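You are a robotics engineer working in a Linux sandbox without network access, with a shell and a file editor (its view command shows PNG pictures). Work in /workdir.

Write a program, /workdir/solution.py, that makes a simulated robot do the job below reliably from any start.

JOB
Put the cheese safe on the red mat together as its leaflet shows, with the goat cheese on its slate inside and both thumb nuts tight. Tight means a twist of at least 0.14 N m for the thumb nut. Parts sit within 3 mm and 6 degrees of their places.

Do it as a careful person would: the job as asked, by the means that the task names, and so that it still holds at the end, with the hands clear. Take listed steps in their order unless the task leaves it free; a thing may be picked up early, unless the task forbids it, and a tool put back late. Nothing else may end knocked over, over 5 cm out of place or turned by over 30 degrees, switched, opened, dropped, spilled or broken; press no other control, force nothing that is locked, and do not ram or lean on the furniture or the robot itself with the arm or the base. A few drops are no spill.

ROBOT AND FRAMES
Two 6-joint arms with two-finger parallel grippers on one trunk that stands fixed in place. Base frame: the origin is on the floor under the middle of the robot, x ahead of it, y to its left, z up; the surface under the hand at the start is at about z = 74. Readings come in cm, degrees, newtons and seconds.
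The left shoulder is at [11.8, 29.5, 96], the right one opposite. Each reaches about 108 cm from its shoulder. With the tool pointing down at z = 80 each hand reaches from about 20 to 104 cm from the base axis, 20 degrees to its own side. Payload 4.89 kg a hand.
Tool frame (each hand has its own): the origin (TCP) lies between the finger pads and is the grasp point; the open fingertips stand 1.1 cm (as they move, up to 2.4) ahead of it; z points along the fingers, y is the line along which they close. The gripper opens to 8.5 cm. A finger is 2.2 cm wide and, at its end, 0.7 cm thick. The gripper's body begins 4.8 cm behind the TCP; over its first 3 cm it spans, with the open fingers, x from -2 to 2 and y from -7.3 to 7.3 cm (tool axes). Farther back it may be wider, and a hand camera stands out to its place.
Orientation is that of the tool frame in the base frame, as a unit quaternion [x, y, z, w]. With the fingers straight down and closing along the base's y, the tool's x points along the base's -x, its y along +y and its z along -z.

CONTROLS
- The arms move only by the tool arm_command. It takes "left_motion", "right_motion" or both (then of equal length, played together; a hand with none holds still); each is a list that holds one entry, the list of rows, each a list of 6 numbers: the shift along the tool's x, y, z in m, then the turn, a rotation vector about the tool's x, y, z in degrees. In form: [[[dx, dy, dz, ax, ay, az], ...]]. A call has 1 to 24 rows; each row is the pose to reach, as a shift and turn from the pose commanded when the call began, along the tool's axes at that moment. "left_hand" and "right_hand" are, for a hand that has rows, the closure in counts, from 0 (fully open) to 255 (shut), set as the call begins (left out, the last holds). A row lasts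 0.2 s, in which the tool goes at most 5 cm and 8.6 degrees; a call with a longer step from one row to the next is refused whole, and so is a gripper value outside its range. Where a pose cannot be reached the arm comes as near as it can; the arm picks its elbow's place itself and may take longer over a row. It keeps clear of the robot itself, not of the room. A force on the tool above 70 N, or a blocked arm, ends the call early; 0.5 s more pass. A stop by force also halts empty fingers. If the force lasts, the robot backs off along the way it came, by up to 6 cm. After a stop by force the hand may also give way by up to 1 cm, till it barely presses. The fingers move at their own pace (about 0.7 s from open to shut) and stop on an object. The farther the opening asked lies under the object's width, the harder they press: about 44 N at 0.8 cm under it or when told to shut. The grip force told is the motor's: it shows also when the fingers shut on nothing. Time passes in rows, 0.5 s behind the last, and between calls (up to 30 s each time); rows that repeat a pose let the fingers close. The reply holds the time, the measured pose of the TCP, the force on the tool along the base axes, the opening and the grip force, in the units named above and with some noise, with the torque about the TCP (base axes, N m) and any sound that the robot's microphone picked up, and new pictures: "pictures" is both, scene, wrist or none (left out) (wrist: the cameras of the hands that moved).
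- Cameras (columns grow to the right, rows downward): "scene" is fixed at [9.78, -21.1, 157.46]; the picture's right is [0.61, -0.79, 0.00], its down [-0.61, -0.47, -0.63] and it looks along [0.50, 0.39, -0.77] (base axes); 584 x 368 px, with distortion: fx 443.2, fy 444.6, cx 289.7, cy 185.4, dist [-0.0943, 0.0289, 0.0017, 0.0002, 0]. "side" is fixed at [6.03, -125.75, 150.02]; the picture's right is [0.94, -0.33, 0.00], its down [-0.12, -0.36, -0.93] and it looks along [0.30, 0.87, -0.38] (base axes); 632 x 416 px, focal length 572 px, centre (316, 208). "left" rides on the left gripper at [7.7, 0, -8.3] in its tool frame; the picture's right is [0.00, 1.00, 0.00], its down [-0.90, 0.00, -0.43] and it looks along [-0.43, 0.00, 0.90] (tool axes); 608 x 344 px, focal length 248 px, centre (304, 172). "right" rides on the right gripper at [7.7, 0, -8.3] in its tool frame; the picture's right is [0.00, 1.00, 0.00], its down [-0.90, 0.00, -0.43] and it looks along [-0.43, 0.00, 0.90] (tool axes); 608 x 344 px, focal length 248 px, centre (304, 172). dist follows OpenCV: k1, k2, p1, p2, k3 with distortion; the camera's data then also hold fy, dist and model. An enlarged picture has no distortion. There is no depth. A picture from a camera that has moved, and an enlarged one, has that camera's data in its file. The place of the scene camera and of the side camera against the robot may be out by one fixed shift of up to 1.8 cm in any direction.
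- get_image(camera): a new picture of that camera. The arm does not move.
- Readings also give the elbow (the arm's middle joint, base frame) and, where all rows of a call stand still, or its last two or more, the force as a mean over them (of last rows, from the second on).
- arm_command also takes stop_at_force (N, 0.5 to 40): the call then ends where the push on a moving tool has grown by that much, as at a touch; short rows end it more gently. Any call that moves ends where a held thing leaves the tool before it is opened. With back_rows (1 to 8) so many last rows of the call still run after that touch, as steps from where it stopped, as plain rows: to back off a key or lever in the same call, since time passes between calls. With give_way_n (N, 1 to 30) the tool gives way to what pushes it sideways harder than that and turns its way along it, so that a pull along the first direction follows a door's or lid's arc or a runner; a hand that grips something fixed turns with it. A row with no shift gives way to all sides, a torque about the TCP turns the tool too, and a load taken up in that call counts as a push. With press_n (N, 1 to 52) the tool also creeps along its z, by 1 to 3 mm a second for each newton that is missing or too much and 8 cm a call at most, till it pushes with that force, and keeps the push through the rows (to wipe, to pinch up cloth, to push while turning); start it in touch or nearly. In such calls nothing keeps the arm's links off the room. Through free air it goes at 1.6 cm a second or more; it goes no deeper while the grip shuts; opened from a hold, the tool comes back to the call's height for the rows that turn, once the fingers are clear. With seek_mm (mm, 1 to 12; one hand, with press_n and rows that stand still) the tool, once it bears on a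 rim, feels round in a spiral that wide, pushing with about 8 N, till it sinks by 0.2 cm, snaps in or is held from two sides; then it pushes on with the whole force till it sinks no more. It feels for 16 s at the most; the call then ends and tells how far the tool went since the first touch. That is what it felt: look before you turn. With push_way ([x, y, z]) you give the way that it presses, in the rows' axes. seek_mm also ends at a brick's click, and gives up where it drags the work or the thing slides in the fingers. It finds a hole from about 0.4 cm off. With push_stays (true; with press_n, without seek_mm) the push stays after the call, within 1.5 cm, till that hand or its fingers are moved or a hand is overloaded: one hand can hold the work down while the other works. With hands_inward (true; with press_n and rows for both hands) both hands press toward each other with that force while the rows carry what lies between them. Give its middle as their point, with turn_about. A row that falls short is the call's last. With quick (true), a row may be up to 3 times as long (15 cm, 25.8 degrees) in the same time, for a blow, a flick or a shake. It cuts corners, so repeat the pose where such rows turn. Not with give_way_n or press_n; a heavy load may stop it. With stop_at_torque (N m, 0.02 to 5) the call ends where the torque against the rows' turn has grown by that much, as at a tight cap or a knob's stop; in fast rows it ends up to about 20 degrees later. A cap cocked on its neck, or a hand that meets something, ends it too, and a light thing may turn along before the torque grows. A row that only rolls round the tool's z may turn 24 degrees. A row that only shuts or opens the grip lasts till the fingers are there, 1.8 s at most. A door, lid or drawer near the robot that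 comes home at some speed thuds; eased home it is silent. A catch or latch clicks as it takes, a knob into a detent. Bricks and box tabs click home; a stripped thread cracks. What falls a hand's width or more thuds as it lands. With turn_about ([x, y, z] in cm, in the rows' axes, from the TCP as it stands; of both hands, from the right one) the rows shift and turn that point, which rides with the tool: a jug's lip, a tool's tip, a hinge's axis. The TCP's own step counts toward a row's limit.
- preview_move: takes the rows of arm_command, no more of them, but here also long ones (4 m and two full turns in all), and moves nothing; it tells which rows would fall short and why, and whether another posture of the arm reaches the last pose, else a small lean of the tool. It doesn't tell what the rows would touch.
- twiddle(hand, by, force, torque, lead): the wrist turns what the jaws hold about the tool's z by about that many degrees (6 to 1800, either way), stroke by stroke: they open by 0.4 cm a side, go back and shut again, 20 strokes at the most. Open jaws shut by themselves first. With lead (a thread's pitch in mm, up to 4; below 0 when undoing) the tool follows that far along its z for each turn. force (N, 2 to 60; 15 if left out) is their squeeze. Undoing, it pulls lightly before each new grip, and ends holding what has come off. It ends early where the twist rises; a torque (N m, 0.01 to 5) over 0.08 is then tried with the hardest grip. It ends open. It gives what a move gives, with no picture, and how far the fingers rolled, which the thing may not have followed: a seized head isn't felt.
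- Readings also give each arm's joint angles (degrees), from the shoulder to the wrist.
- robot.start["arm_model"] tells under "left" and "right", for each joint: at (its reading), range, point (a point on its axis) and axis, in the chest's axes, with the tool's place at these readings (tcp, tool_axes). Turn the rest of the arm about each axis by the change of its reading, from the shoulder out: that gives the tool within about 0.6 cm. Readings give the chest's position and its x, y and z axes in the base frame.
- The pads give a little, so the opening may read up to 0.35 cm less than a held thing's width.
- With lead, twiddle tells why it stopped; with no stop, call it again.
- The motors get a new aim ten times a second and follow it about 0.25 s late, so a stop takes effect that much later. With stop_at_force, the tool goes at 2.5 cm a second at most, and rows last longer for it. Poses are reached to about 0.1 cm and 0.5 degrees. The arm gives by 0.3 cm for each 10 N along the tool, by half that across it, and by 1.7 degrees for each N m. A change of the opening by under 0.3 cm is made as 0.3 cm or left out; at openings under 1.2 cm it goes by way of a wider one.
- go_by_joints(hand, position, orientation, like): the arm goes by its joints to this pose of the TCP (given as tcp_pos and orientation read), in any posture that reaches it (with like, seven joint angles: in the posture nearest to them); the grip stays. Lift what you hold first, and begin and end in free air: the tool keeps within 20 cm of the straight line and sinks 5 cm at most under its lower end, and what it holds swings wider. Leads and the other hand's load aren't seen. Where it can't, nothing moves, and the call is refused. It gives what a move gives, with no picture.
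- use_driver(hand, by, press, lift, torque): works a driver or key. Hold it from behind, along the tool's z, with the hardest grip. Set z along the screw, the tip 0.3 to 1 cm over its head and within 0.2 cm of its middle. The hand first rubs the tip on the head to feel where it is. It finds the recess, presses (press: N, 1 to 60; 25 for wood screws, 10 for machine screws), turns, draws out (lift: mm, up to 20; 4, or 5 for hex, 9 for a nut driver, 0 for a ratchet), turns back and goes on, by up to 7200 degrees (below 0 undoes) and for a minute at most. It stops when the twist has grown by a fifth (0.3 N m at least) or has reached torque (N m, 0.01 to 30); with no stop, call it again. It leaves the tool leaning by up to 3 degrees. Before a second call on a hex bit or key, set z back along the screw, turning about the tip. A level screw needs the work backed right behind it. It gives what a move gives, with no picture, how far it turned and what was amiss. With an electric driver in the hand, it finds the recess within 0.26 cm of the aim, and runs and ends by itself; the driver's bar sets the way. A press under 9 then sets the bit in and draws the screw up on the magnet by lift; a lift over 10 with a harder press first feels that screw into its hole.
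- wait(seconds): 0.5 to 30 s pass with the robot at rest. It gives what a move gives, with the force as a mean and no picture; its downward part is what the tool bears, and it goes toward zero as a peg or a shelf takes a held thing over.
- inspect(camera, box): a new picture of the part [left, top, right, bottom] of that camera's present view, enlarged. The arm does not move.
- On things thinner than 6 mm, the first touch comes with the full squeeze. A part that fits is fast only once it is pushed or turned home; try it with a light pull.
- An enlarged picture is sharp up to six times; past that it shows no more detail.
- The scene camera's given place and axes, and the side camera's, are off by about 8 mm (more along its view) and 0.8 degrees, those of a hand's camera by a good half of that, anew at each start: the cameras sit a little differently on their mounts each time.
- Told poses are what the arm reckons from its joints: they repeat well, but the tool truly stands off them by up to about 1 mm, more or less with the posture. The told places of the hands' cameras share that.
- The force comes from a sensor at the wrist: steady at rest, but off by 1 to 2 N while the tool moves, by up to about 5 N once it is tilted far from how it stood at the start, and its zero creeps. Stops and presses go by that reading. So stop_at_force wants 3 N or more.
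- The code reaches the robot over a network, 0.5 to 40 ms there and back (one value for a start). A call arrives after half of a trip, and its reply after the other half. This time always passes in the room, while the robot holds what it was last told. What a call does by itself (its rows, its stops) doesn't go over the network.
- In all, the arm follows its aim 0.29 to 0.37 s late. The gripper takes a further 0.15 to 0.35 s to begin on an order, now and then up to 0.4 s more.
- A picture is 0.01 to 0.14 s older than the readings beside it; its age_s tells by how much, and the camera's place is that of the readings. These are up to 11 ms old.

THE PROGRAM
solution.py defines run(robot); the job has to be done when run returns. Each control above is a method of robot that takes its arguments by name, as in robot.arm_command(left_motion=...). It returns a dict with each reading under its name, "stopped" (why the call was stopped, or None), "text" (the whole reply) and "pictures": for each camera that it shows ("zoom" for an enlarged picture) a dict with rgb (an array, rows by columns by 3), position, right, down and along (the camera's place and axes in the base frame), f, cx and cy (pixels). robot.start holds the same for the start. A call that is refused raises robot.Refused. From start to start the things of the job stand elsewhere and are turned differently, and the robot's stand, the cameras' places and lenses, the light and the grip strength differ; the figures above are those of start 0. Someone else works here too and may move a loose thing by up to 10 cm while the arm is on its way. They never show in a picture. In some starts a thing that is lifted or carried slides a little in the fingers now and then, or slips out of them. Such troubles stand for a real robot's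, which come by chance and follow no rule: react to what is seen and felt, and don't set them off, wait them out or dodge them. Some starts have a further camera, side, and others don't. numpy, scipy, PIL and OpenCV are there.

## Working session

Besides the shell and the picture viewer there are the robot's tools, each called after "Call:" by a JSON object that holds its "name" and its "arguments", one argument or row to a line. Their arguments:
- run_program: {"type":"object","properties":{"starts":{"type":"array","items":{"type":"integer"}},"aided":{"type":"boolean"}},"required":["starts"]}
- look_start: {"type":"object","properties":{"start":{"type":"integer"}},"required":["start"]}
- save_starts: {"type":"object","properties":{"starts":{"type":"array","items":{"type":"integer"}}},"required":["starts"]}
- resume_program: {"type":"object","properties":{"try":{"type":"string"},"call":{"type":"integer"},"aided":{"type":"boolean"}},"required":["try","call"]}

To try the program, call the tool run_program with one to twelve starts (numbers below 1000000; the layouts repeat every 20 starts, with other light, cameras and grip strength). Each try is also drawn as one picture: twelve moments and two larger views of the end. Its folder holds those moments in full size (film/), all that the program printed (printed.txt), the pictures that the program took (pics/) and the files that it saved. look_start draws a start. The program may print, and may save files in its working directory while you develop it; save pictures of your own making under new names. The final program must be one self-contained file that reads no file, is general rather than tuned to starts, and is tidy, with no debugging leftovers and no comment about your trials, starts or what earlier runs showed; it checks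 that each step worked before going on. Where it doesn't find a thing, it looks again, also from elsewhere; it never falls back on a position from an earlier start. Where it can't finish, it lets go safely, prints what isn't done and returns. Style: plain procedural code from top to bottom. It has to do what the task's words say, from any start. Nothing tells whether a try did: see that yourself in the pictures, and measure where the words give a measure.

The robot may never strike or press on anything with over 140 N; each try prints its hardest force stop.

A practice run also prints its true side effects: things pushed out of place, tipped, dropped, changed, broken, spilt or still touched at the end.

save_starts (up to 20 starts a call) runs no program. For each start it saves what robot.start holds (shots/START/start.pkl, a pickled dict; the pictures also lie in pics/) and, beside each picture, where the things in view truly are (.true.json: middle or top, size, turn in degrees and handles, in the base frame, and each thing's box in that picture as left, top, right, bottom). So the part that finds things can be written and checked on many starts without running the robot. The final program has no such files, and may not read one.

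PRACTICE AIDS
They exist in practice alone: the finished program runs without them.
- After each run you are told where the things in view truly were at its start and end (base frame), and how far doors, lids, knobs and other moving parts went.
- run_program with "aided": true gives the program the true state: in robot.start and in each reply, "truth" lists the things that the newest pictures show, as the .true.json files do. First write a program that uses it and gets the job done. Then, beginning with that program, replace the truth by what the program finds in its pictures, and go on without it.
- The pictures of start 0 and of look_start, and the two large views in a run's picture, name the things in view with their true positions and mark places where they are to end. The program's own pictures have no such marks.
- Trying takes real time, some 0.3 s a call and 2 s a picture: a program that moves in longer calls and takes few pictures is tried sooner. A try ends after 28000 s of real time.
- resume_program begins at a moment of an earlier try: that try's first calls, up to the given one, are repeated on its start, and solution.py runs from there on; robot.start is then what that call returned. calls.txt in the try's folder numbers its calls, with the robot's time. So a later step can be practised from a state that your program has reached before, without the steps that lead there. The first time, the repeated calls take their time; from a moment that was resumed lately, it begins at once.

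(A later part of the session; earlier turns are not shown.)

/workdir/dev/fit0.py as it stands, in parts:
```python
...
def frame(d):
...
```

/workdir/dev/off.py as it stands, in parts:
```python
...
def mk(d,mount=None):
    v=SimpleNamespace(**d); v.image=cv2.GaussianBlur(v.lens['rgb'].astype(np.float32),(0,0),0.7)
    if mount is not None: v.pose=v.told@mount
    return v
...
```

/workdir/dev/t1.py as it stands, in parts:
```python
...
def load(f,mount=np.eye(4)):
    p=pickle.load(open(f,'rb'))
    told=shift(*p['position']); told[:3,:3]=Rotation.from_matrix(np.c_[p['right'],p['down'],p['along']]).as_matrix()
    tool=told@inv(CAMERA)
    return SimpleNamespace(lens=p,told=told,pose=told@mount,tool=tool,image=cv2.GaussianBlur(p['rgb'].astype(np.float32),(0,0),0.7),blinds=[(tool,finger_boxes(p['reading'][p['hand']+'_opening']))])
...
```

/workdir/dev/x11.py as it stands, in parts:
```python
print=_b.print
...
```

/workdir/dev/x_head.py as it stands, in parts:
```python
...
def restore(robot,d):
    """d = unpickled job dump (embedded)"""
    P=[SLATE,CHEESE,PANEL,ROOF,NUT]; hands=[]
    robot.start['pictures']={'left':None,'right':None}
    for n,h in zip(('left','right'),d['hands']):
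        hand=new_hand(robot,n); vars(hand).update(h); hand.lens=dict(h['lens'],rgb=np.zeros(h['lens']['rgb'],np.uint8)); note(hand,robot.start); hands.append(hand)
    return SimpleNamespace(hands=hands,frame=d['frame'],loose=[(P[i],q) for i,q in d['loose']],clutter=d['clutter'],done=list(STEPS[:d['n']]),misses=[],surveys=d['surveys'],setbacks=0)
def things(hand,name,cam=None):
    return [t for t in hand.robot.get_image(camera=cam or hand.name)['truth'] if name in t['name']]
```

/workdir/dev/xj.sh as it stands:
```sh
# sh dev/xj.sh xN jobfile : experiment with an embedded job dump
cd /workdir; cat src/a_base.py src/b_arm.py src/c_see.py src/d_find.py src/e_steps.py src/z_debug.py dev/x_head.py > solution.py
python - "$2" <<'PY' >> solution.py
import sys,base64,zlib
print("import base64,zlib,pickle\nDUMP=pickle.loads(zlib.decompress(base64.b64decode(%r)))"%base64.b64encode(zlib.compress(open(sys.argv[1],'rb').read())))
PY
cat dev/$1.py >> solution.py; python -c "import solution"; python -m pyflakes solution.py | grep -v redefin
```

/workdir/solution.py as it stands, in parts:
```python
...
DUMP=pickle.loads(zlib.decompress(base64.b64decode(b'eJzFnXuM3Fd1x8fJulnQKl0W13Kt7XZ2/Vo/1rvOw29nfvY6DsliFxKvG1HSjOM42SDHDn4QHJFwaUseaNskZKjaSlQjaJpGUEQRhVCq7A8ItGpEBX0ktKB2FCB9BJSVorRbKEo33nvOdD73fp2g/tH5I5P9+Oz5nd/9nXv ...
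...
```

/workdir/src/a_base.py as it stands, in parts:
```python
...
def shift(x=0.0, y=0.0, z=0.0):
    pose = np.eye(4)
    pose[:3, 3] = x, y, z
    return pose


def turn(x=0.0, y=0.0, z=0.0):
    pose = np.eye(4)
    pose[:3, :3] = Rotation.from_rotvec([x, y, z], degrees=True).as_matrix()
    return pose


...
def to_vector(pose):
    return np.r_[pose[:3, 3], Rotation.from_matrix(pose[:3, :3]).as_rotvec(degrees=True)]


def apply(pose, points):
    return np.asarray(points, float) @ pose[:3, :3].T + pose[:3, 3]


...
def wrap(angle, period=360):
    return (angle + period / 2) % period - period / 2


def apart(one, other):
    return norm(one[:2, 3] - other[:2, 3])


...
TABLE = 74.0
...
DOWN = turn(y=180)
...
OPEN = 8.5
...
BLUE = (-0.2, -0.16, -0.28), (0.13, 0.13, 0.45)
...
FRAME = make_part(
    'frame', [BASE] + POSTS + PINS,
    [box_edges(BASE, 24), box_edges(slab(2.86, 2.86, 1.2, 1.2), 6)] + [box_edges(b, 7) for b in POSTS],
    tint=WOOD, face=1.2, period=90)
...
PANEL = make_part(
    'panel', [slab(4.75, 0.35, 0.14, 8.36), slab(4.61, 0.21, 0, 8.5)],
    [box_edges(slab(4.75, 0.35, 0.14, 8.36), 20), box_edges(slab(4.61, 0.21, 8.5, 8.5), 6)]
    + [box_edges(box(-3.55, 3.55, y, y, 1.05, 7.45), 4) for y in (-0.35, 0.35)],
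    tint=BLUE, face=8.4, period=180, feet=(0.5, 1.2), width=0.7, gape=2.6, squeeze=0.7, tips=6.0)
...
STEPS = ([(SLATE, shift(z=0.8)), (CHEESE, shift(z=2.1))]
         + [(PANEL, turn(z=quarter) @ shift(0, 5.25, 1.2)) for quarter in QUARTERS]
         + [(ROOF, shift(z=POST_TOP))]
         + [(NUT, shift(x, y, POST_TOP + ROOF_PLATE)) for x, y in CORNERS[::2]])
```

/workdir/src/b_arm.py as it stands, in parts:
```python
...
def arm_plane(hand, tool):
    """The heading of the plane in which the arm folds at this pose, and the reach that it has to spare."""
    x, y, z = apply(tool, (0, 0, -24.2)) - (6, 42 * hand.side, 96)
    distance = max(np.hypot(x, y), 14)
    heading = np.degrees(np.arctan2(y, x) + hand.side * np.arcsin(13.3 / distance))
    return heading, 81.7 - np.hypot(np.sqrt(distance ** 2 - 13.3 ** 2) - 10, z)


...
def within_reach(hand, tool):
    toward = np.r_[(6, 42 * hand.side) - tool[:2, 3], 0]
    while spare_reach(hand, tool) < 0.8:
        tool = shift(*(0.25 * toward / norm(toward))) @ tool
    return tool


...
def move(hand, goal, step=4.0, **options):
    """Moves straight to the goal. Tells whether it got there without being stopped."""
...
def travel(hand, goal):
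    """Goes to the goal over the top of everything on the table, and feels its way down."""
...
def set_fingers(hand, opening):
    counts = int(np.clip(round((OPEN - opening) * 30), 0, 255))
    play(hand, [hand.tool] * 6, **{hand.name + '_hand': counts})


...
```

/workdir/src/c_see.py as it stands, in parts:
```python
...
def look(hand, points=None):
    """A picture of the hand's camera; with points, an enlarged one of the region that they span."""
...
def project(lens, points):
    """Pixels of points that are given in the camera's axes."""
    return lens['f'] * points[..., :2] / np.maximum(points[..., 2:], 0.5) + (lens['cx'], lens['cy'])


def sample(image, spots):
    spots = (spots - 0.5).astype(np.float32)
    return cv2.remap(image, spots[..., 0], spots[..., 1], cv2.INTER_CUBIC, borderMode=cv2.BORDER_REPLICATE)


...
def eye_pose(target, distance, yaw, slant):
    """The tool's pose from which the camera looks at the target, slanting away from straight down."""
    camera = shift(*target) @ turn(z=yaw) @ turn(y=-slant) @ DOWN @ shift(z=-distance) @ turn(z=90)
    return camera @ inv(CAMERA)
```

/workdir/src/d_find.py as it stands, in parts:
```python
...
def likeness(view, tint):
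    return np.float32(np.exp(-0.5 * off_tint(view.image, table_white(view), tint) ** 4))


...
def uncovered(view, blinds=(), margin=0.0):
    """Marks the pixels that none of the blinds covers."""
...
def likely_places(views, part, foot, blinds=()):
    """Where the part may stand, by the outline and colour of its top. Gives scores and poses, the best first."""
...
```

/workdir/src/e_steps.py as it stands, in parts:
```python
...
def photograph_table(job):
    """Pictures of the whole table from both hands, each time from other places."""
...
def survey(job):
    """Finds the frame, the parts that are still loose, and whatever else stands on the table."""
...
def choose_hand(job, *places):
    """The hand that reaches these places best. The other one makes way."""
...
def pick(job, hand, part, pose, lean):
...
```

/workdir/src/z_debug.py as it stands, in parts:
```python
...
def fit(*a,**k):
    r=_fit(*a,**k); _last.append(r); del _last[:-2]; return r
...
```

```bash
cd /workdir; ls runs/*/survey[2-9].pkl | wc -l; cat > dev/p1.py <<'EOF'
exec(open('/workdir/dev/off.py').read())
from multiprocessing import Pool
RING=np.array([(x,0,z) for x in np.linspace(-4.15,4.15,11) for z in np.linspace(.52,7.98,10) if abs(x)>4 or abs(z-4.25)>3.6])
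def one(f):
    vs,F,n=pickle.load(open(f,'rb')); vs=[mk(d) for d in vs]
    if n>5: return ''
    blinds=[(F@s,p.solids) for p,s in [(FRAME,np.eye(4))]+STEPS[:n]]
    P=[p for p in likely_places(vs,PANEL,74.5,blinds) if p[0]>.08 and abs((inv(F)@p[1])[:2,3]).max()>6.4]; C=[]
    for s,p in P:
        if all(apart(p,q)>2 for _,q in C): C.append((s,p))
    need=4-max(0,n-2); out=f'{f[5:]} need {need}:'
    L=[likeness(v,BLUE) for v in vs]; U=[uncovered(v,blinds,.3) for v in vs]
    for s,p in C[:need+1]:
        t=w=0
        for v,l,u in zip(vs,L,U):
            sp=project(v.lens,apply(inv(v.pose)@p,RING[None])); k=sample(u,sp); t+=k*sample(l,sp); w+=k
        ring=(t/(w+.3)).mean()
        q,sh,ms=fit(vs,PANEL,p,(1,1,.5,8,8,8),blinds,(.5,.35,.2,.15))
        d=to_vector(inv(p)@q)
        out+=f' | {s:.2f} r{ring:.2f} f{sh:.2f} t{d[3]:.0f},{d[4]:.0f}'
    return out
if __name__=='__main__':
    fs=sorted(glob.glob('runs/0[1-3]*/survey[2-5].pkl'))
    for o in Pool(8).map(one,fs):
        if o: print(o)
EOF
nproc; time python dev/p1.py
```

```text
133
2
017_start20/survey2.pkl need 4: | 0.31 r0.43 f0.56 t2,-0 | 0.29 r0.49 f0.59 t1,-1 | 0.25 r0.41 f0.55 t2,-0 | 0.18 r0.56 f0.52 t1,-0
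017_start21/survey2.pkl need 4: | 0.44 r0.46 f0.50 t1,1 | 0.39 r0.43 f0.48 t-1,-0 | 0.37 r0.48 f0.52 t3,-2 | 0.34 r0.50 f0.55 t-0,1 | 0.09 r0.81 f0.17 t1,-6
017_start22/survey2.pkl need 4: | 0.32 r0.49 f0.66 t-1,-1 | 0.30 r0.38 f0.61 t-1,-1 | 0.29 r0.31 f0.63 t-0,-1 | 0.26 r0.38 f0.60 t0,0 | 0.12 r0.69 f0.22 t1,-2
017_start22/survey3.pkl need 4: | 0.42 r0.53 f0.75 t1,-1 | 0.38 r0.41 f0.65 t0,-0 | 0.34 r0.39 f0.69 t-0,-0 | 0.34 r0.41 f0.71 t-1,-0 | 0.13 r0.77 f0.22 t1,1
017_start23/survey2.pkl need 4: | 0.44 r0.49 f0.70 t-0,-0 | 0.42 r0.44 f0.73 t0,0 | 0.42 r0.53 f0.72 t0,-0 | 0.37 r0.54 f0.72 t1,-0 | 0.10 r0.69 f0.14 t-1,6
017_start24/survey2.pkl need 4: | 0.39 r0.53 f0.72 t1,-0 | 0.37 r0.56 f0.68 t1,-1 | 0.35 r0.54 f0.65 t1,-0 | 0.31 r0.63 f0.69 t2,-1 | 0.08 r0.77 f0.11 t1,-1
017_start24/survey3.pkl need 4: | 0.34 r0.63 f0.67 t1,-0 | 0.27 r0.61 f0.65 t0,-0 | 0.19 r0.60 f0.71 t1,-1 | 0.11 r0.66 f0.19 t3,-2 | 0.09 r0.15 f0.28 t1,-4
017_start24/survey4.pkl need 4: | 0.37 r0.55 f0.62 t1,-4 | 0.34 r0.60 f0.71 t1,-0 | 0.32 r0.57 f0.70 t1,1 | 0.09 r0.55 f0.14 t1,-2 | 0.09 r0.72 f0.14 t5,2
017_start24/survey5.pkl need 4: | 0.37 r0.58 f0.65 t1,-1 | 0.33 r0.60 f0.66 t1,-0 | 0.31 r0.67 f0.64 t2,-1 | 0.09 r0.76 f0.13 t2,-1 | 0.08 r0.45 f0.21 t1,0
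017_start25/survey2.pkl need 4: | 0.30 r0.41 f0.61 t1,-0 | 0.25 r0.45 f0.58 t0,-1 | 0.25 r0.44 f0.67 t0,1 | 0.23 r0.40 f0.61 t1,-1 | 0.13 r0.83 f0.20 t-1,3
018_start26/survey2.pkl need 4: | 0.43 r0.52 f0.66 t-0,-0 | 0.39 r0.52 f0.68 t1,0 | 0.39 r0.49 f0.68 t1,2 | 0.38 r0.44 f0.64 t-0,0 | 0.11 r0.69 f0.13 t-1,3
018_start27/survey2.pkl need 4: | 0.38 r0.43 f0.62 t0,-0 | 0.36 r0.48 f0.59 t1,1 | 0.36 r0.61 f0.60 t-0,-1 | 0.35 r0.50 f0.60 t1,-0 | 0.12 r0.81 f0.16 t0,-0
018_start28/survey2.pkl need 4: | 0.40 r0.58 f0.63 t1,-1 | 0.38 r0.54 f0.64 t0,-0 | 0.38 r0.48 f0.64 t1,-0 | 0.35 r0.51 f0.59 t0,-0 | 0.13 r0.56 f0.23 t1,1
018_start29/survey2.pkl need 4: | 0.37 r0.41 f0.73 t0,-0 | 0.36 r0.39 f0.69 t0,-0 | 0.35 r0.47 f0.67 t0,-0 | 0.33 r0.50 f0.71 t-0,0 | 0.13 r0.75 f0.15 t1,-2
018_start30/survey2.pkl need 4: | 0.40 r0.54 f0.67 t-0,0 | 0.39 r0.59 f0.60 t0,-0 | 0.33 r0.49 f0.66 t-1,0 | 0.28 r0.63 f0.61 t0,2 | 0.13 r0.58 f0.21 t2,-4
018_start31/survey2.pkl need 4: | 0.43 r0.54 f0.69 t1,0 | 0.34 r0.47 f0.60 t0,-0 | 0.31 r0.46 f0.55 t-0,-0 | 0.29 r0.24 f0.40 t-3,-5
018_start31/survey3.pkl need 4: | 0.35 r0.40 f0.70 t1,1 | 0.32 r0.32 f0.61 t-1,-1 | 0.31 r0.35 f0.63 t1,-0 | 0.30 r0.27 f0.75 t1,0 | 0.12 r0.16 f0.28 t-3,2
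018_start31/survey4.pkl need 4: | 0.41 r0.44 f0.61 t1,0 | 0.34 r0.30 f0.61 t1,-0 | 0.32 r0.30 f0.64 t1,-0 | 0.27 r0.26 f0.49 t2,2 | 0.10 r0.58 f0.25 t0,3
018_start32/survey2.pkl need 4: | 0.40 r0.50 f0.73 t0,-0 | 0.40 r0.53 f0.70 t-0,-1 | 0.36 r0.52 f0.71 t0,0 | 0.32 r0.50 f0.72 t0,-1
018_start33/survey2.pkl need 4: | 0.32 r0.45 f0.58 t-0,-1 | 0.31 r0.47 f0.62 t0,-1 | 0.31 r0.51 f0.55 t-1,-3 | 0.26 r0.62 f0.59 t0,0 | 0.08 r0.12 f0.38 t-1,-2
018_start34/survey2.pkl need 4: | 0.39 r0.44 f0.57 t0,-1 | 0.35 r0.34 f0.46 t-1,1 | 0.34 r0.39 f0.51 t0,-0 | 0.30 r0.41 f0.54 t0,-1 | 0.14 r0.72 f0.23 t-1,-2
018_start35/survey2.pkl need 4: | 0.31 r0.46 f0.70 t-0,-1 | 0.26 r0.47 f0.66 t0,-1 | 0.26 r0.41 f0.47 t1,1 | 0.26 r0.50 f0.61 t0,-2 | 0.13 r0.79 f0.21 t1,-2
018_start37/survey2.pkl need 4: | 0.32 r0.55 f0.62 t1,-1 | 0.32 r0.38 f0.58 t1,-1 | 0.31 r0.48 f0.63 t0,-1 | 0.30 r0.33 f0.60 t1,-2
018_start38/survey2.pkl need 4: | 0.38 r0.44 f0.61 t1,-1 | 0.36 r0.34 f0.54 t1,0 | 0.33 r0.38 f0.56 t0,0 | 0.32 r0.37 f0.59 t1,-1 | 0.14 r0.82 f0.16 t1,7
018_start38/survey3.pkl need 4: | 0.32 r0.53 f0.65 t1,-1 | 0.31 r0.47 f0.61 t0,-0 | 0.31 r0.50 f0.61 t1,0 | 0.24 r0.37 f0.67 t2,0 | 0.12 r0.23 f0.36 t3,-1
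018_start38/survey4.pkl need 4: | 0.37 r0.38 f0.54 t1,2 | 0.35 r0.48 f0.48 t0,0 | 0.32 r0.41 f0.55 t0,1 | 0.29 r0.36 f0.57 t1,-0 | 0.10 r0.81 f0.17 t1,-1
018_start38/survey5.pkl need 4: | 0.35 r0.34 f0.60 t1,0 | 0.34 r0.42 f0.47 t1,1 | 0.33 r0.40 f0.59 t1,0 | 0.32 r0.37 f0.57 t1,-0 | 0.16 r0.83 f0.21 t-1,7
033_start36/survey2.pkl need 4: | 0.47 r0.58 f0.75 t1,-1 | 0.47 r0.62 f0.70 t1,-0 | 0.43 r0.60 f0.73 t1,-0 | 0.43 r0.71 f0.74 t-0,-0 | 0.11 r0.77 f0.20 t2,0
033_start48/survey2.pkl need 4: | 0.43 r0.61 f0.70 t-0,0 | 0.43 r0.57 f0.66 t0,-0 | 0.42 r0.67 f0.59 t0,-1 | 0.40 r0.63 f0.65 t-0,0 | 0.11 r0.73 f0.20 t3,8
036_start40/survey2.pkl need 4: | 0.34 r0.44 f0.76 t0,-0 | 0.30 r0.50 f0.75 t0,1 | 0.25 r0.45 f0.67 t1,-0 | 0.16 r0.62 f0.61 t-0,1
036_start41/survey2.pkl need 4: | 0.37 r0.54 f0.55 t-0,0 | 0.35 r0.49 f0.59 t-0,-1 | 0.35 r0.54 f0.59 t-0,-0 | 0.35 r0.47 f0.59 t0,-0
036_start42/survey2.pkl need 4: | 0.33 r0.34 f0.72 t-0,-0 | 0.32 r0.42 f0.65 t1,1 | 0.32 r0.41 f0.71 t-0,0 | 0.30 r0.41 f0.68 t0,-0 | 0.12 r0.66 f0.16 t3,3
036_start43/survey2.pkl need 4: | 0.44 r0.53 f0.69 t1,-0 | 0.41 r0.48 f0.63 t1,0 | 0.40 r0.45 f0.71 t0,0 | 0.39 r0.51 f0.71 t1,0 | 0.11 r0.66 f0.17 t1,3
036_start43/survey3.pkl need 4: | 0.39 r0.53 f0.66 t1,-0 | 0.35 r0.52 f0.69 t1,-1 | 0.34 r0.50 f0.63 t-0,-1 | 0.31 r0.47 f0.73 t0,-1 | 0.11 r0.77 f0.32 t1,-0
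036_start43/survey4.pkl need 1: | 0.29 r0.50 f0.43 t1,-0
036_start43/survey5.pkl need 1: | 0.36 r0.42 f0.42 t-3,-2 | 0.11 r0.71 f0.13 t1,4
036_start44/survey2.pkl need 4: | 0.36 r0.44 f0.66 t1,-0 | 0.35 r0.50 f0.69 t1,-0 | 0.35 r0.46 f0.65 t1,0 | 0.29 r0.59 f0.68 t2,-0 | 0.08 r0.77 f0.12 t-0,3
036_start45/survey2.pkl need 4: | 0.30 r0.32 f0.70 t1,-0 | 0.28 r0.47 f0.66 t-0,-1 | 0.28 r0.40 f0.74 t1,-2 | 0.27 r0.47 f0.70 t0,-1 | 0.13 r0.83 f0.16 t0,2
036_start50/survey2.pkl need 4: | 0.38 r0.60 f0.71 t-0,0 | 0.37 r0.63 f0.73 t0,0 | 0.37 r0.49 f0.70 t0,0 | 0.34 r0.67 f0.62 t1,0 | 0.13 r0.67 f0.24 t-1,-4
036_start50/survey3.pkl need 4: | 0.38 r0.51 f0.73 t0,-0 | 0.37 r0.55 f0.66 t-0,0 | 0.37 r0.50 f0.75 t0,0 | 0.36 r0.58 f0.62 t1,0 | 0.13 r0.71 f0.18 t-0,-7
036_start51/survey2.pkl need 4: | 0.36 r0.49 f0.67 t2,0 | 0.27 r0.42 f0.50 t1,0 | 0.27 r0.39 f0.56 t-1,0 | 0.23 r0.20 f0.62 t-1,-2 | 0.10 r0.74 f0.25 t-1,-5
036_start54/survey2.pkl need 4: | 0.40 r0.45 f0.51 t1,-0 | 0.36 r0.35 f0.53 t-0,-0 | 0.36 r0.41 f0.51 t-0,-1 | 0.34 r0.44 f0.51 t1,-1 | 0.15 r0.73 f0.22 t-1,-4
036_start55/survey2.pkl need 4: | 0.31 r0.48 f0.75 t-0,-1 | 0.29 r0.50 f0.65 t-0,-1 | 0.29 r0.50 f0.77 t-0,-1 | 0.26 r0.37 f0.53 t1,-3 | 0.13 r0.80 f0.20 t-0,-5
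039_start56/survey2.pkl need 4: | 0.42 r0.49 f0.50 t-1,-1 | 0.40 r0.45 f0.53 t-0,-0 | 0.39 r0.53 f0.59 t0,0 | 0.38 r0.52 f0.48 t1,-0 | 0.10 r0.81 f0.12 t2,2
039_start56/survey3.pkl need 2: | 0.32 r0.49 f0.47 t-1,-2 | 0.15 r0.45 f0.30 t0,-2 | 0.13 r0.49 f0.27 t1,-0
039_start56/survey4.pkl need 1: | 0.16 r0.44 f0.23 t1,-2 | 0.15 r0.22 f0.22 t-2,5
039_start56/survey5.pkl need 1: | 0.15 r0.31 f0.32 t-1,-4 | 0.14 r0.31 f0.27 t1,-6
039_start57/survey2.pkl need 4: | 0.37 r0.45 f0.57 t-1,-1 | 0.34 r0.34 f0.56 t0,1 | 0.34 r0.49 f0.66 t0,-0 | 0.31 r0.44 f0.70 t-0,0 | 0.09 r0.74 f0.10 t-2,1
039_start58/survey2.pkl need 4: | 0.35 r0.42 f0.64 t0,-0 | 0.35 r0.41 f0.59 t2,1 | 0.33 r0.35 f0.68 t1,0 | 0.32 r0.45 f0.64 t1,0 | 0.15 r0.80 f0.19 t-1,7
039_start58/survey3.pkl need 4: | 0.32 r0.53 f0.64 t1,-1 | 0.26 r0.46 f0.64 t0,-0 | 0.25 r0.51 f0.72 t1,-1 | 0.14 r0.21 f0.41 t-3,-0 | 0.13 r0.75 f0.40 t1,0
039_start59/survey2.pkl need 4: | 0.29 r0.39 f0.66 t0,-1 | 0.25 r0.47 f0.63 t0,1 | 0.22 r0.19 f0.60 t-0,-0 | 0.20 r0.27 f0.41 t-2,2 | 0.13 r0.76 f0.18 t0,-3
real	0m36.433s
user	1m10.434s
sys	0m1.544s
```

```bash
cd /workdir; for s in 56 57 58 59; do f=$(ls runs/039_start$s/job_2_*.pkl | head -1); t=${f##*_}; t=${t%.pkl}; echo $f $(awk -v t=$t '$2==t' runs/039_start$s/calls.txt | tail -1); done
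cat > dev/x12.py <<'EOF'
def circle(job,target,tag):
    hand=choose_hand(job,shift(*target)); set_fingers(hand,OPEN); vs=[]; T=[]
    h=arm_plane(hand,shift(*target)@DOWN)[0]
    for i,roll in enumerate((-135,-45,45,135)):
        travel(hand,within_reach(hand,eye_pose((target[0],target[1],78),30,h+roll,32)))
        vs.append(look(hand,apply(shift(target[0],target[1],78),list(product((-8,8),(-8,8),(-4,5))))))
    T=things(hand,'panel')
    _pk.dump(([{k:x for k,x in vars(v).items() if k!='image'} for v in vs],T,hand.white,job.frame,len(job.done),target),open(f'circ_{tag}.pkl','wb'))
    _b.print(tag,[(t['centre'],t['yaw'],t['tilt']) for t in T if 'gauze' in t['name']])
    return T
def run(robot):
    job=restore(robot,DUMP); rng=np.random.default_rng(int(job.frame[0,3]*100))
    P=[q for p,q in job.loose if p is PANEL]
    circle(job,P[0][:3,3],'0')
    for k,pose in enumerate(P[:3]):
        hand=choose_hand(job,pose); job.loose=[i for i in job.loose if i[1] is not pose]
        try: pick(job,hand,PANEL,pose,0)
        except Setback as e: _b.print(e); continue
        move(hand,shift(rng.uniform(-1.5,0),rng.uniform(-1,1),rng.uniform(-3,0))@hand.tool)
        hand.part=None; set_fingers(hand,OPEN); robot.wait(seconds=2)
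        T=[t for t in things(hand,'gauze','scene') if abs(t['centre'][2]-78.7)>.15 or t['tilt']>3]
        new=[t for t in T if all(norm(np.subtract(t['centre'],c))>1 for c in seen)]
        if new:
            seen.append(new[0]['centre']); circle(job,np.array(new[0]['centre'])+rng.uniform(-2,2,3),str(k+1))
            vs=photograph_table(job)
seen=[]
EOF
sh dev/xj.sh x12 runs/039_start56/job_2_261.1.pkl; sed -i 's/; python -m pyflakes.*//' dev/xj.sh
```

```text
runs/039_start56/job_2_261.1.pkl 134 261.1 s inspect
runs/039_start57/job_2_264.5.pkl 138 264.5 s inspect
runs/039_start58/job_2_267.7.pkl 138 267.7 s arm_command
runs/039_start59/job_2_269.3.pkl 136 269.3 s arm_command
python3.13: No module named pyflakes
```

Call:
{"name": "resume_program", "arguments": {
  "try": "039_start56",
  "call": 134,
  "aided": true
}}

```text
start 56: the program ran to its end; ended at 478 s after 126 calls; force stops 0; side effects: none; picture: runs/041_start56/film.png
truly, at the start (base frame, cm): cheese safe frame middle [83.7, 1.4, 79.7], turned -2.0 degrees; cheese slate middle [79.1, -19.7, 74.6], turned 36.0 degrees; goat cheese box middle [83.5, -30.0, 75.4], turned -137.0 degrees; gauze panel middle [55.0, 10.3, 78.7], turned -85.0 degrees; gauze panel middle [59.2, 10.7, 78.7], turned -85.0 degrees; gauze panel middle [63.4, 11.1, 78.7], turned -85.0 degrees; gauze panel middle [67.5, 11.5, 78.7], turned -85.0 degrees; cheese safe roof middle [61.9, -17.5, 75.6], turned 48.0 degrees; thumb nut middle [74.4, 13.4, 74.8], turned -3.0 degrees; thumb nut middle [71.4, -2.3, 74.8], turned -89.0 degrees; small valve middle [66.0, 35.0, 77.7], turned -125.0 degrees; grinder spring middle [69.0, -33.5, 75.0], turned -90.0 degrees; grinder body middle [79.0, -38.5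, 78.3], turned -90.0 degrees; grinding cone middle [67.0, -40.0, 74.9], turned -90.0 degrees; control knob middle [66.0, 28.7, 74.9], turned -30.0 degrees; small valve middle [72.0, 35.0, 77.7], turned -40.0 degrees
truly, at the end (base frame, cm): cheese safe frame middle [83.7, 1.4, 79.7], turned -2.0 degrees; cheese slate middle [83.7, 1.4, 75.5], turned 88.0 degrees; goat cheese box middle [83.8, 1.3, 77.5], turned -59.0 degrees; gauze panel middle [57.2, 11.1, 79.1], turned -85.0 degrees; gauze panel middle [59.7, 10.7, 78.7], turned -85.0 degrees; gauze panel middle [65.4, 10.9, 79.2], turned -83.0 degrees; gauze panel middle [68.1, 11.5, 78.7], turned -85.0 degrees; cheese safe roof middle [61.9, -17.5, 75.6], turned 48.0 degrees; thumb nut middle [74.4, 13.4, 74.8], turned -3.0 degrees; thumb nut middle [71.4, -2.3, 74.8], turned -89.0 degrees; small valve middle [66.0, 35.0, 77.7], turned -125.0 degrees; grinding cone middle [67.0, -40.0, 74.9], turned -90.0 degrees; grinding ring middle [67.0, -60.0, 74.9], turned -90.0 degrees
0 [([55.0, 10.3, 78.7], -85.0, 0), ([59.2, 10.7, 78.7], -85.0, 0), ([63.4, 11.1, 78.7], -85.0, 0), ([67.5, 11.5, 78.7], -85.0, 0)]
331 SOUND 330.8 thud
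1 [([55.0, 10.3, 78.7], -85.0, 0), ([59.2, 10.7, 78.7], -85.0, 0), ([65.4, 10.9, 79.3], -83.0, 30), ([68.1, 11.5, 78.7], -85.0, 9)]
the panel is not where it seemed to be
421 SOUND 420.8 thud
3 [([57.2, 11.1, 79.1], -85.0, 36), ([59.7, 10.7, 78.7], -85.0, 9), ([65.4, 10.9, 79.2], -83.0, 31), ([68.1, 11.5, 78.7], -85.0, 9)]
```

```bash
cd /workdir; cat > dev/p2.py <<'EOF'
exec(open('/workdir/dev/off.py').read())
rows=[]
for f in sys.argv[1:]:
    vs=pickle.load(open(f,'rb'))[0]
    rows.append(np.hstack([cv2.resize(d['lens']['rgb'],(int(d['lens']['rgb'].shape[1]*330/d['lens']['rgb'].shape[0]),330)) for d in vs])); print([(d['lens']['rgb'].shape,round(d['lens']['f'])) for d in vs])
w=max(r.shape[1] for r in rows)
cv2.imwrite('/tmp/a.jpg',np.vstack([np.pad(r,((0,0),(0,w-r.shape[1]),(0,0))) for r in rows])[:,:,::-1])
EOF
python dev/p2.py runs/041_start56/circ_*.pkl
```

```text
[((344, 608, 3), 415), ((344, 608, 3), 415), ((344, 608, 3), 415), ((344, 608, 3), 415)]
[((344, 608, 3), 413), ((344, 608, 3), 413), ((344, 608, 3), 411), ((344, 608, 3), 411)]
[((344, 608, 3), 421), ((344, 608, 3), 423), ((344, 608, 3), 421), ((344, 608, 3), 423)]
```

View /tmp/a.jpg

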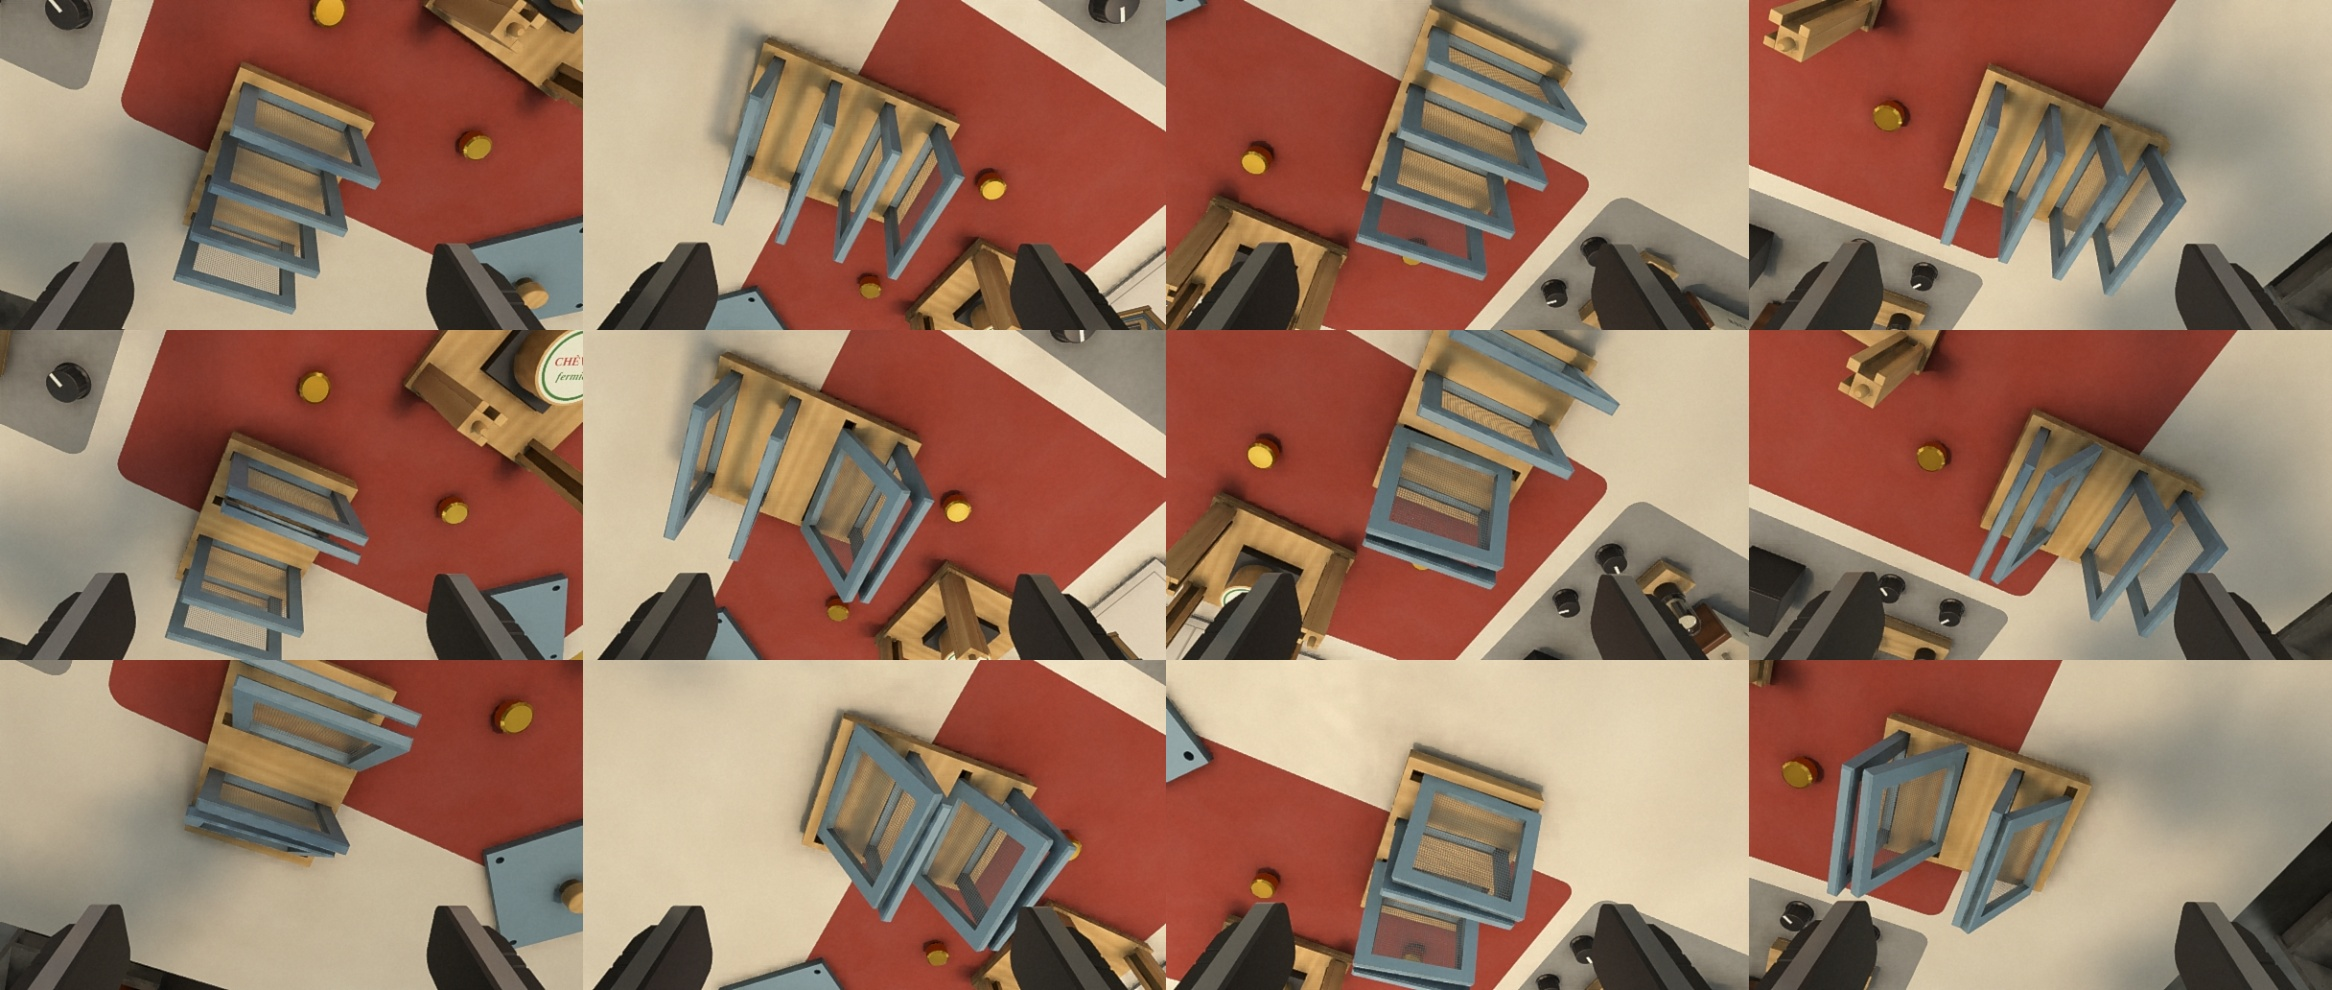

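```bash
cd /workdir; cat > dev/p3.py <<'EOF'
exec(open('/workdir/dev/off.py').read())
RAILS=np.array([(x,0,z) for x in np.linspace(-4.15,4.15,11) for z in np.linspace(-3.73,3.73,10) if abs(x)>4 or abs(z)>3.6])
MID=shift(z=4.25)
def blueness(view,white):
    red,_,blue=np.log(np.maximum(view.image,3)/white).transpose(2,0,1)
    return np.float32(np.clip((blue-red)/0.2,0,1))
def search(views,white,centre,blinds,step=0.5,n=(16,16,6)):
    pad=12
    ticks=[step*np.arange(-k-pad,k+pad+1) for k in n]
    space=np.stack(np.meshgrid(*ticks,indexing='ij'),-1)+centre
    total,weight=0,0.3
    for v in views:
        spots=project(v.lens,apply(inv(v.pose),space)).reshape(len(space),-1,2)
        seen=sample(uncovered(v,blinds,0.2),spots); total+=seen*sample(blueness(v,white),spots); weight+=seen
    field=((total/weight).reshape(space.shape[:3])*(space[...,2]>TABLE))**3
    out=[]
    for tilt in range(0,91,10):
      for yaw in np.arange(0,360 if tilt<90 else 180,10/max(np.sin(np.radians(tilt)),1e-3)):
        for spin in range(0,180,10):
            R=turn(z=yaw)@turn(x=90-tilt)@turn(y=spin)
            sc=sum(field[i:i+2*n[0]+1,j:j+2*n[1]+1,k:k+2*n[2]+1] for i,j,k in np.rint(apply(R,RAILS)/step).astype(int)+pad)
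            at=np.unravel_index(sc.argmax(),sc.shape)
            out.append((sc[at]/len(RAILS),shift(*space[tuple(np.add(at,pad))])@R@inv(MID)))
    return sorted(out,key=lambda o:-o[0])
def desc(p):
    c=apply(p,(0,0,4.25)); return f'{c.round(1)} tilt {np.degrees(np.arccos(abs(p[2,2]))):.0f} xz {np.degrees(np.arcsin(p[2,0])):.0f} yaw {wrap(np.degrees(np.arctan2(p[1,0],p[0,0])),180):.0f}'
if __name__=='__main__':
  for f in sys.argv[1:]:
    vs,T,white,F,n,target=pickle.load(open(f,'rb')); vs=[mk(d) for d in vs]
    blinds=[(F@s,p.solids) for p,s in [(FRAME,np.eye(4))]+STEPS[:n]]
    print(f,[(t['centre'],t['yaw'],t['tilt']) for t in T if 'gauze' in t['name']])
    cv2.imwrite('/tmp/b.jpg',255*np.hstack([blueness(v,white) for v in vs]))
    t=time.time(); H=search(vs,white,(target[0],target[1],77.3),blinds); print(len(H),time.time()-t); K=[]
    for s,p in H:
        if all(abs(apply(inv(q)@p@MID,RAILS)[:,1]).max()>1 or apart(p@MID,q@MID)>1 for q in K):
            K.append(p)
            q,sh=max((fit(vs,PANEL,p@MID@turn(y=a)@inv(MID),(1,1,1,8,8,8),blinds,(.5,.35,.2,.1,.06))[:2] for a in(0,90)),key=lambda r:r[1])
            print(f'  {s:.2f} {desc(p)} -> {desc(q)} {sh:.2f}')
            if len(K)>=12: break
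    print(time.time()-t)
EOF
python dev/p3.py runs/041_start56/circ_*.pkl
```

```text
runs/041_start56/circ_0.pkl [([55.0, 10.3, 78.7], -85.0, 0), ([59.2, 10.7, 78.7], -85.0, 0), ([63.4, 11.1, 78.7], -85.0, 0), ([67.5, 11.5, 78.7], -85.0, 0)]
3798 1.4006116390228271
  0.71 [63.2 11.  78.8] tilt 0 xz 0 yaw -80 -> [63.2 11.1 78.8] tilt 1 xz 0 yaw -85 0.75
  0.61 [67.2 11.5 79.3] tilt 10 xz -10 yaw -80 -> [67.4 11.5 79.1] tilt 5 xz -5 yaw -83 0.42
  0.50 [65.2 12.  79.3] tilt 90 xz -60 yaw 7 -> [65.3 11.8 79.2] tilt 31 xz 2 yaw -83 0.40
  0.49 [62.8 15.  79.3] tilt 0 xz 0 yaw 10 -> [62.6 15.3 78.8] tilt 1 xz -1 yaw 9 0.32
  0.47 [61.2 10.5 79.3] tilt 90 xz -60 yaw 2 -> [61.1 10.8 79.4] tilt 31 xz 1 yaw -85 0.44
  0.47 [59.2 10.5 79.3] tilt 20 xz -20 yaw -80 -> [59.1 10.7 79.3] tilt 14 xz -14 yaw -81 0.32
  0.46 [56.8 10.5 78.8] tilt 81 xz -59 yaw 22 -> [56.7 10.9 79. ] tilt 31 xz 7 yaw -81 0.41
  0.46 [63.2 11.  78.8] tilt 14 xz -10 yaw 90 -> [63.2 11.1 78.7] tilt 77 xz 73 yaw -50 0.34
  0.46 [65.2 11.  78.8] tilt 81 xz -59 yaw 15 -> [65.4 11.  79.1] tilt 34 xz 9 yaw -87 0.37
  0.45 [63.8 11.  78.8] tilt 10 xz 0 yaw -86 -> [63.7 11.2 78.8] tilt 7 xz -0 yaw -85 0.51
  0.45 [65.2 11.5 78.8] tilt 81 xz -59 yaw -6 -> [65.4 11.4 79.1] tilt 33 xz -6 yaw -82 0.40
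  0.43 [61.2 11.  79.3] tilt 73 xz -54 yaw -17 -> [61.2 10.9 79.3] tilt 35 xz -16 yaw -84 0.33
2.4427456855773926
runs/041_start56/circ_1.pkl [([55.0, 10.3, 78.7], -85.0, 0), ([59.2, 10.7, 78.7], -85.0, 0), ([65.4, 10.9, 79.3], -83.0, 30), ([68.1, 11.5, 78.7], -85.0, 9)]
3798 1.3761231899261475
  0.75 [65.4 10.6 79.3] tilt 30 xz 0 yaw -88 -> [65.3 10.9 79.3] tilt 30 xz -3 yaw -84 0.89
  0.65 [58.9 10.6 79.3] tilt 0 xz 0 yaw -80 -> [59.  10.7 79.4] tilt 1 xz -0 yaw -84 0.43
  0.59 [65.9 11.1 79.3] tilt 82 xz -49 yaw 17 -> [65.8 11.  79.4] tilt 42 xz 5 yaw -82 0.45
  0.57 [65.4 10.6 78.8] tilt 31 xz -9 yaw -81 -> [65.3 10.5 79. ] tilt 32 xz -4 yaw -83 0.42
  0.57 [67.9 11.6 79.3] tilt 10 xz 0 yaw -89 -> [67.7 11.5 79.2] tilt 9 xz -1 yaw -89 0.45
  0.55 [65.4 10.6 78.3] tilt 81 xz -68 yaw 22 -> [65.4 10.6 78.7] tilt 75 xz -64 yaw 31 0.41
  0.54 [65.9 10.6 78.8] tilt 44 xz -15 yaw -89 -> [65.9 10.7 78.8] tilt 44 xz -14 yaw -87 0.36
  0.50 [65.9 11.1 79.8] tilt 44 xz -15 yaw -89 -> [66.  11.1 79.5] tilt 75 xz -49 yaw 17 0.34
  0.50 [66.4 11.1 79.8] tilt 30 xz 0 yaw 81 -> [66.1 11.1 79.8] tilt 90 xz -59 yaw -7 0.32
  0.47 [66.9 11.1 78.8] tilt 14 xz -10 yaw -70 -> [66.9 11.3 78.8] tilt 11 xz -5 yaw -71 0.36
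  0.47 [58.9 10.6 78.8] tilt 80 xz -76 yaw -44 -> [59.1 10.4 78.7] tilt 11 xz -8 yaw -89 0.35
  0.47 [65.9 11.1 78.8] tilt 81 xz -68 yaw -21 -> [65.9 11.3 78.8] tilt 19 xz -6 yaw -88 0.33
2.428086280822754
runs/041_start56/circ_3.pkl [([57.2, 11.1, 79.1], -85.0, 36), ([59.7, 10.7, 78.7], -85.0, 9), ([65.4, 10.9, 79.2], -83.0, 31), ([68.1, 11.5, 78.7], -85.0, 9)]
3798 1.350700855255127
  0.78 [65.4 10.7 79.3] tilt 30 xz 0 yaw -88 -> [65.3 10.9 79.3] tilt 31 xz -3 yaw -84 0.80
  0.75 [57.4 11.2 79.3] tilt 40 xz 0 yaw -89 -> [57.4 11.3 79.2] tilt 90 xz -53 yaw 5 0.46
  0.71 [57.4 10.7 78.8] tilt 44 xz -15 yaw -89 -> [57.4 10.7 79. ] tilt 77 xz 51 yaw -13 0.40
  0.66 [56.9 11.7 78.3] tilt 81 xz -59 yaw -6 -> [56.9 11.3 78.1] tilt 33 xz -7 yaw -82 0.47
  0.64 [59.4 10.7 78.8] tilt 10 xz -10 yaw -80 -> [59.3 10.8 79. ] tilt 12 xz -11 yaw -82 0.41
  0.64 [59.4 11.2 79.3] tilt 10 xz 0 yaw -89 -> [59.4 11.3 79.2] tilt 90 xz -81 yaw 1 0.39
  0.59 [57.4 10.7 78.3] tilt 81 xz -59 yaw 10 -> [57.5 10.6 78.2] tilt 82 xz -60 yaw 10 0.45
  0.59 [61.4 11.2 79.3] tilt 90 xz -60 yaw 7 -> [61.4 11.2 79.3] tilt 27 xz 3 yaw -82 0.41
  0.59 [64.9 11.2 79.3] tilt 20 xz 0 yaw -84 -> [64.9 11.3 79.5] tilt 88 xz -69 yaw 11 0.44
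  0.57 [61.4 10.7 78.8] tilt 31 xz -9 yaw -89 -> [61.5 10.9 78.8] tilt 28 xz -9 yaw -88 0.37
  0.55 [57.4 11.2 78.3] tilt 64 xz -49 yaw -24 -> [57.4 11.1 78.4] tilt 66 xz -48 yaw -24 0.36
  0.55 [57.4 11.2 78.3] tilt 50 xz 0 yaw -87 -> [57.3 11.1 78.5] tilt 89 xz -40 yaw 6 0.44
2.2793238162994385[ WARN:0@0.270] global loadsave.cpp:1063 imwrite_ Unsupported depth image for selected encoder is fallbacked to CV_8U.
```

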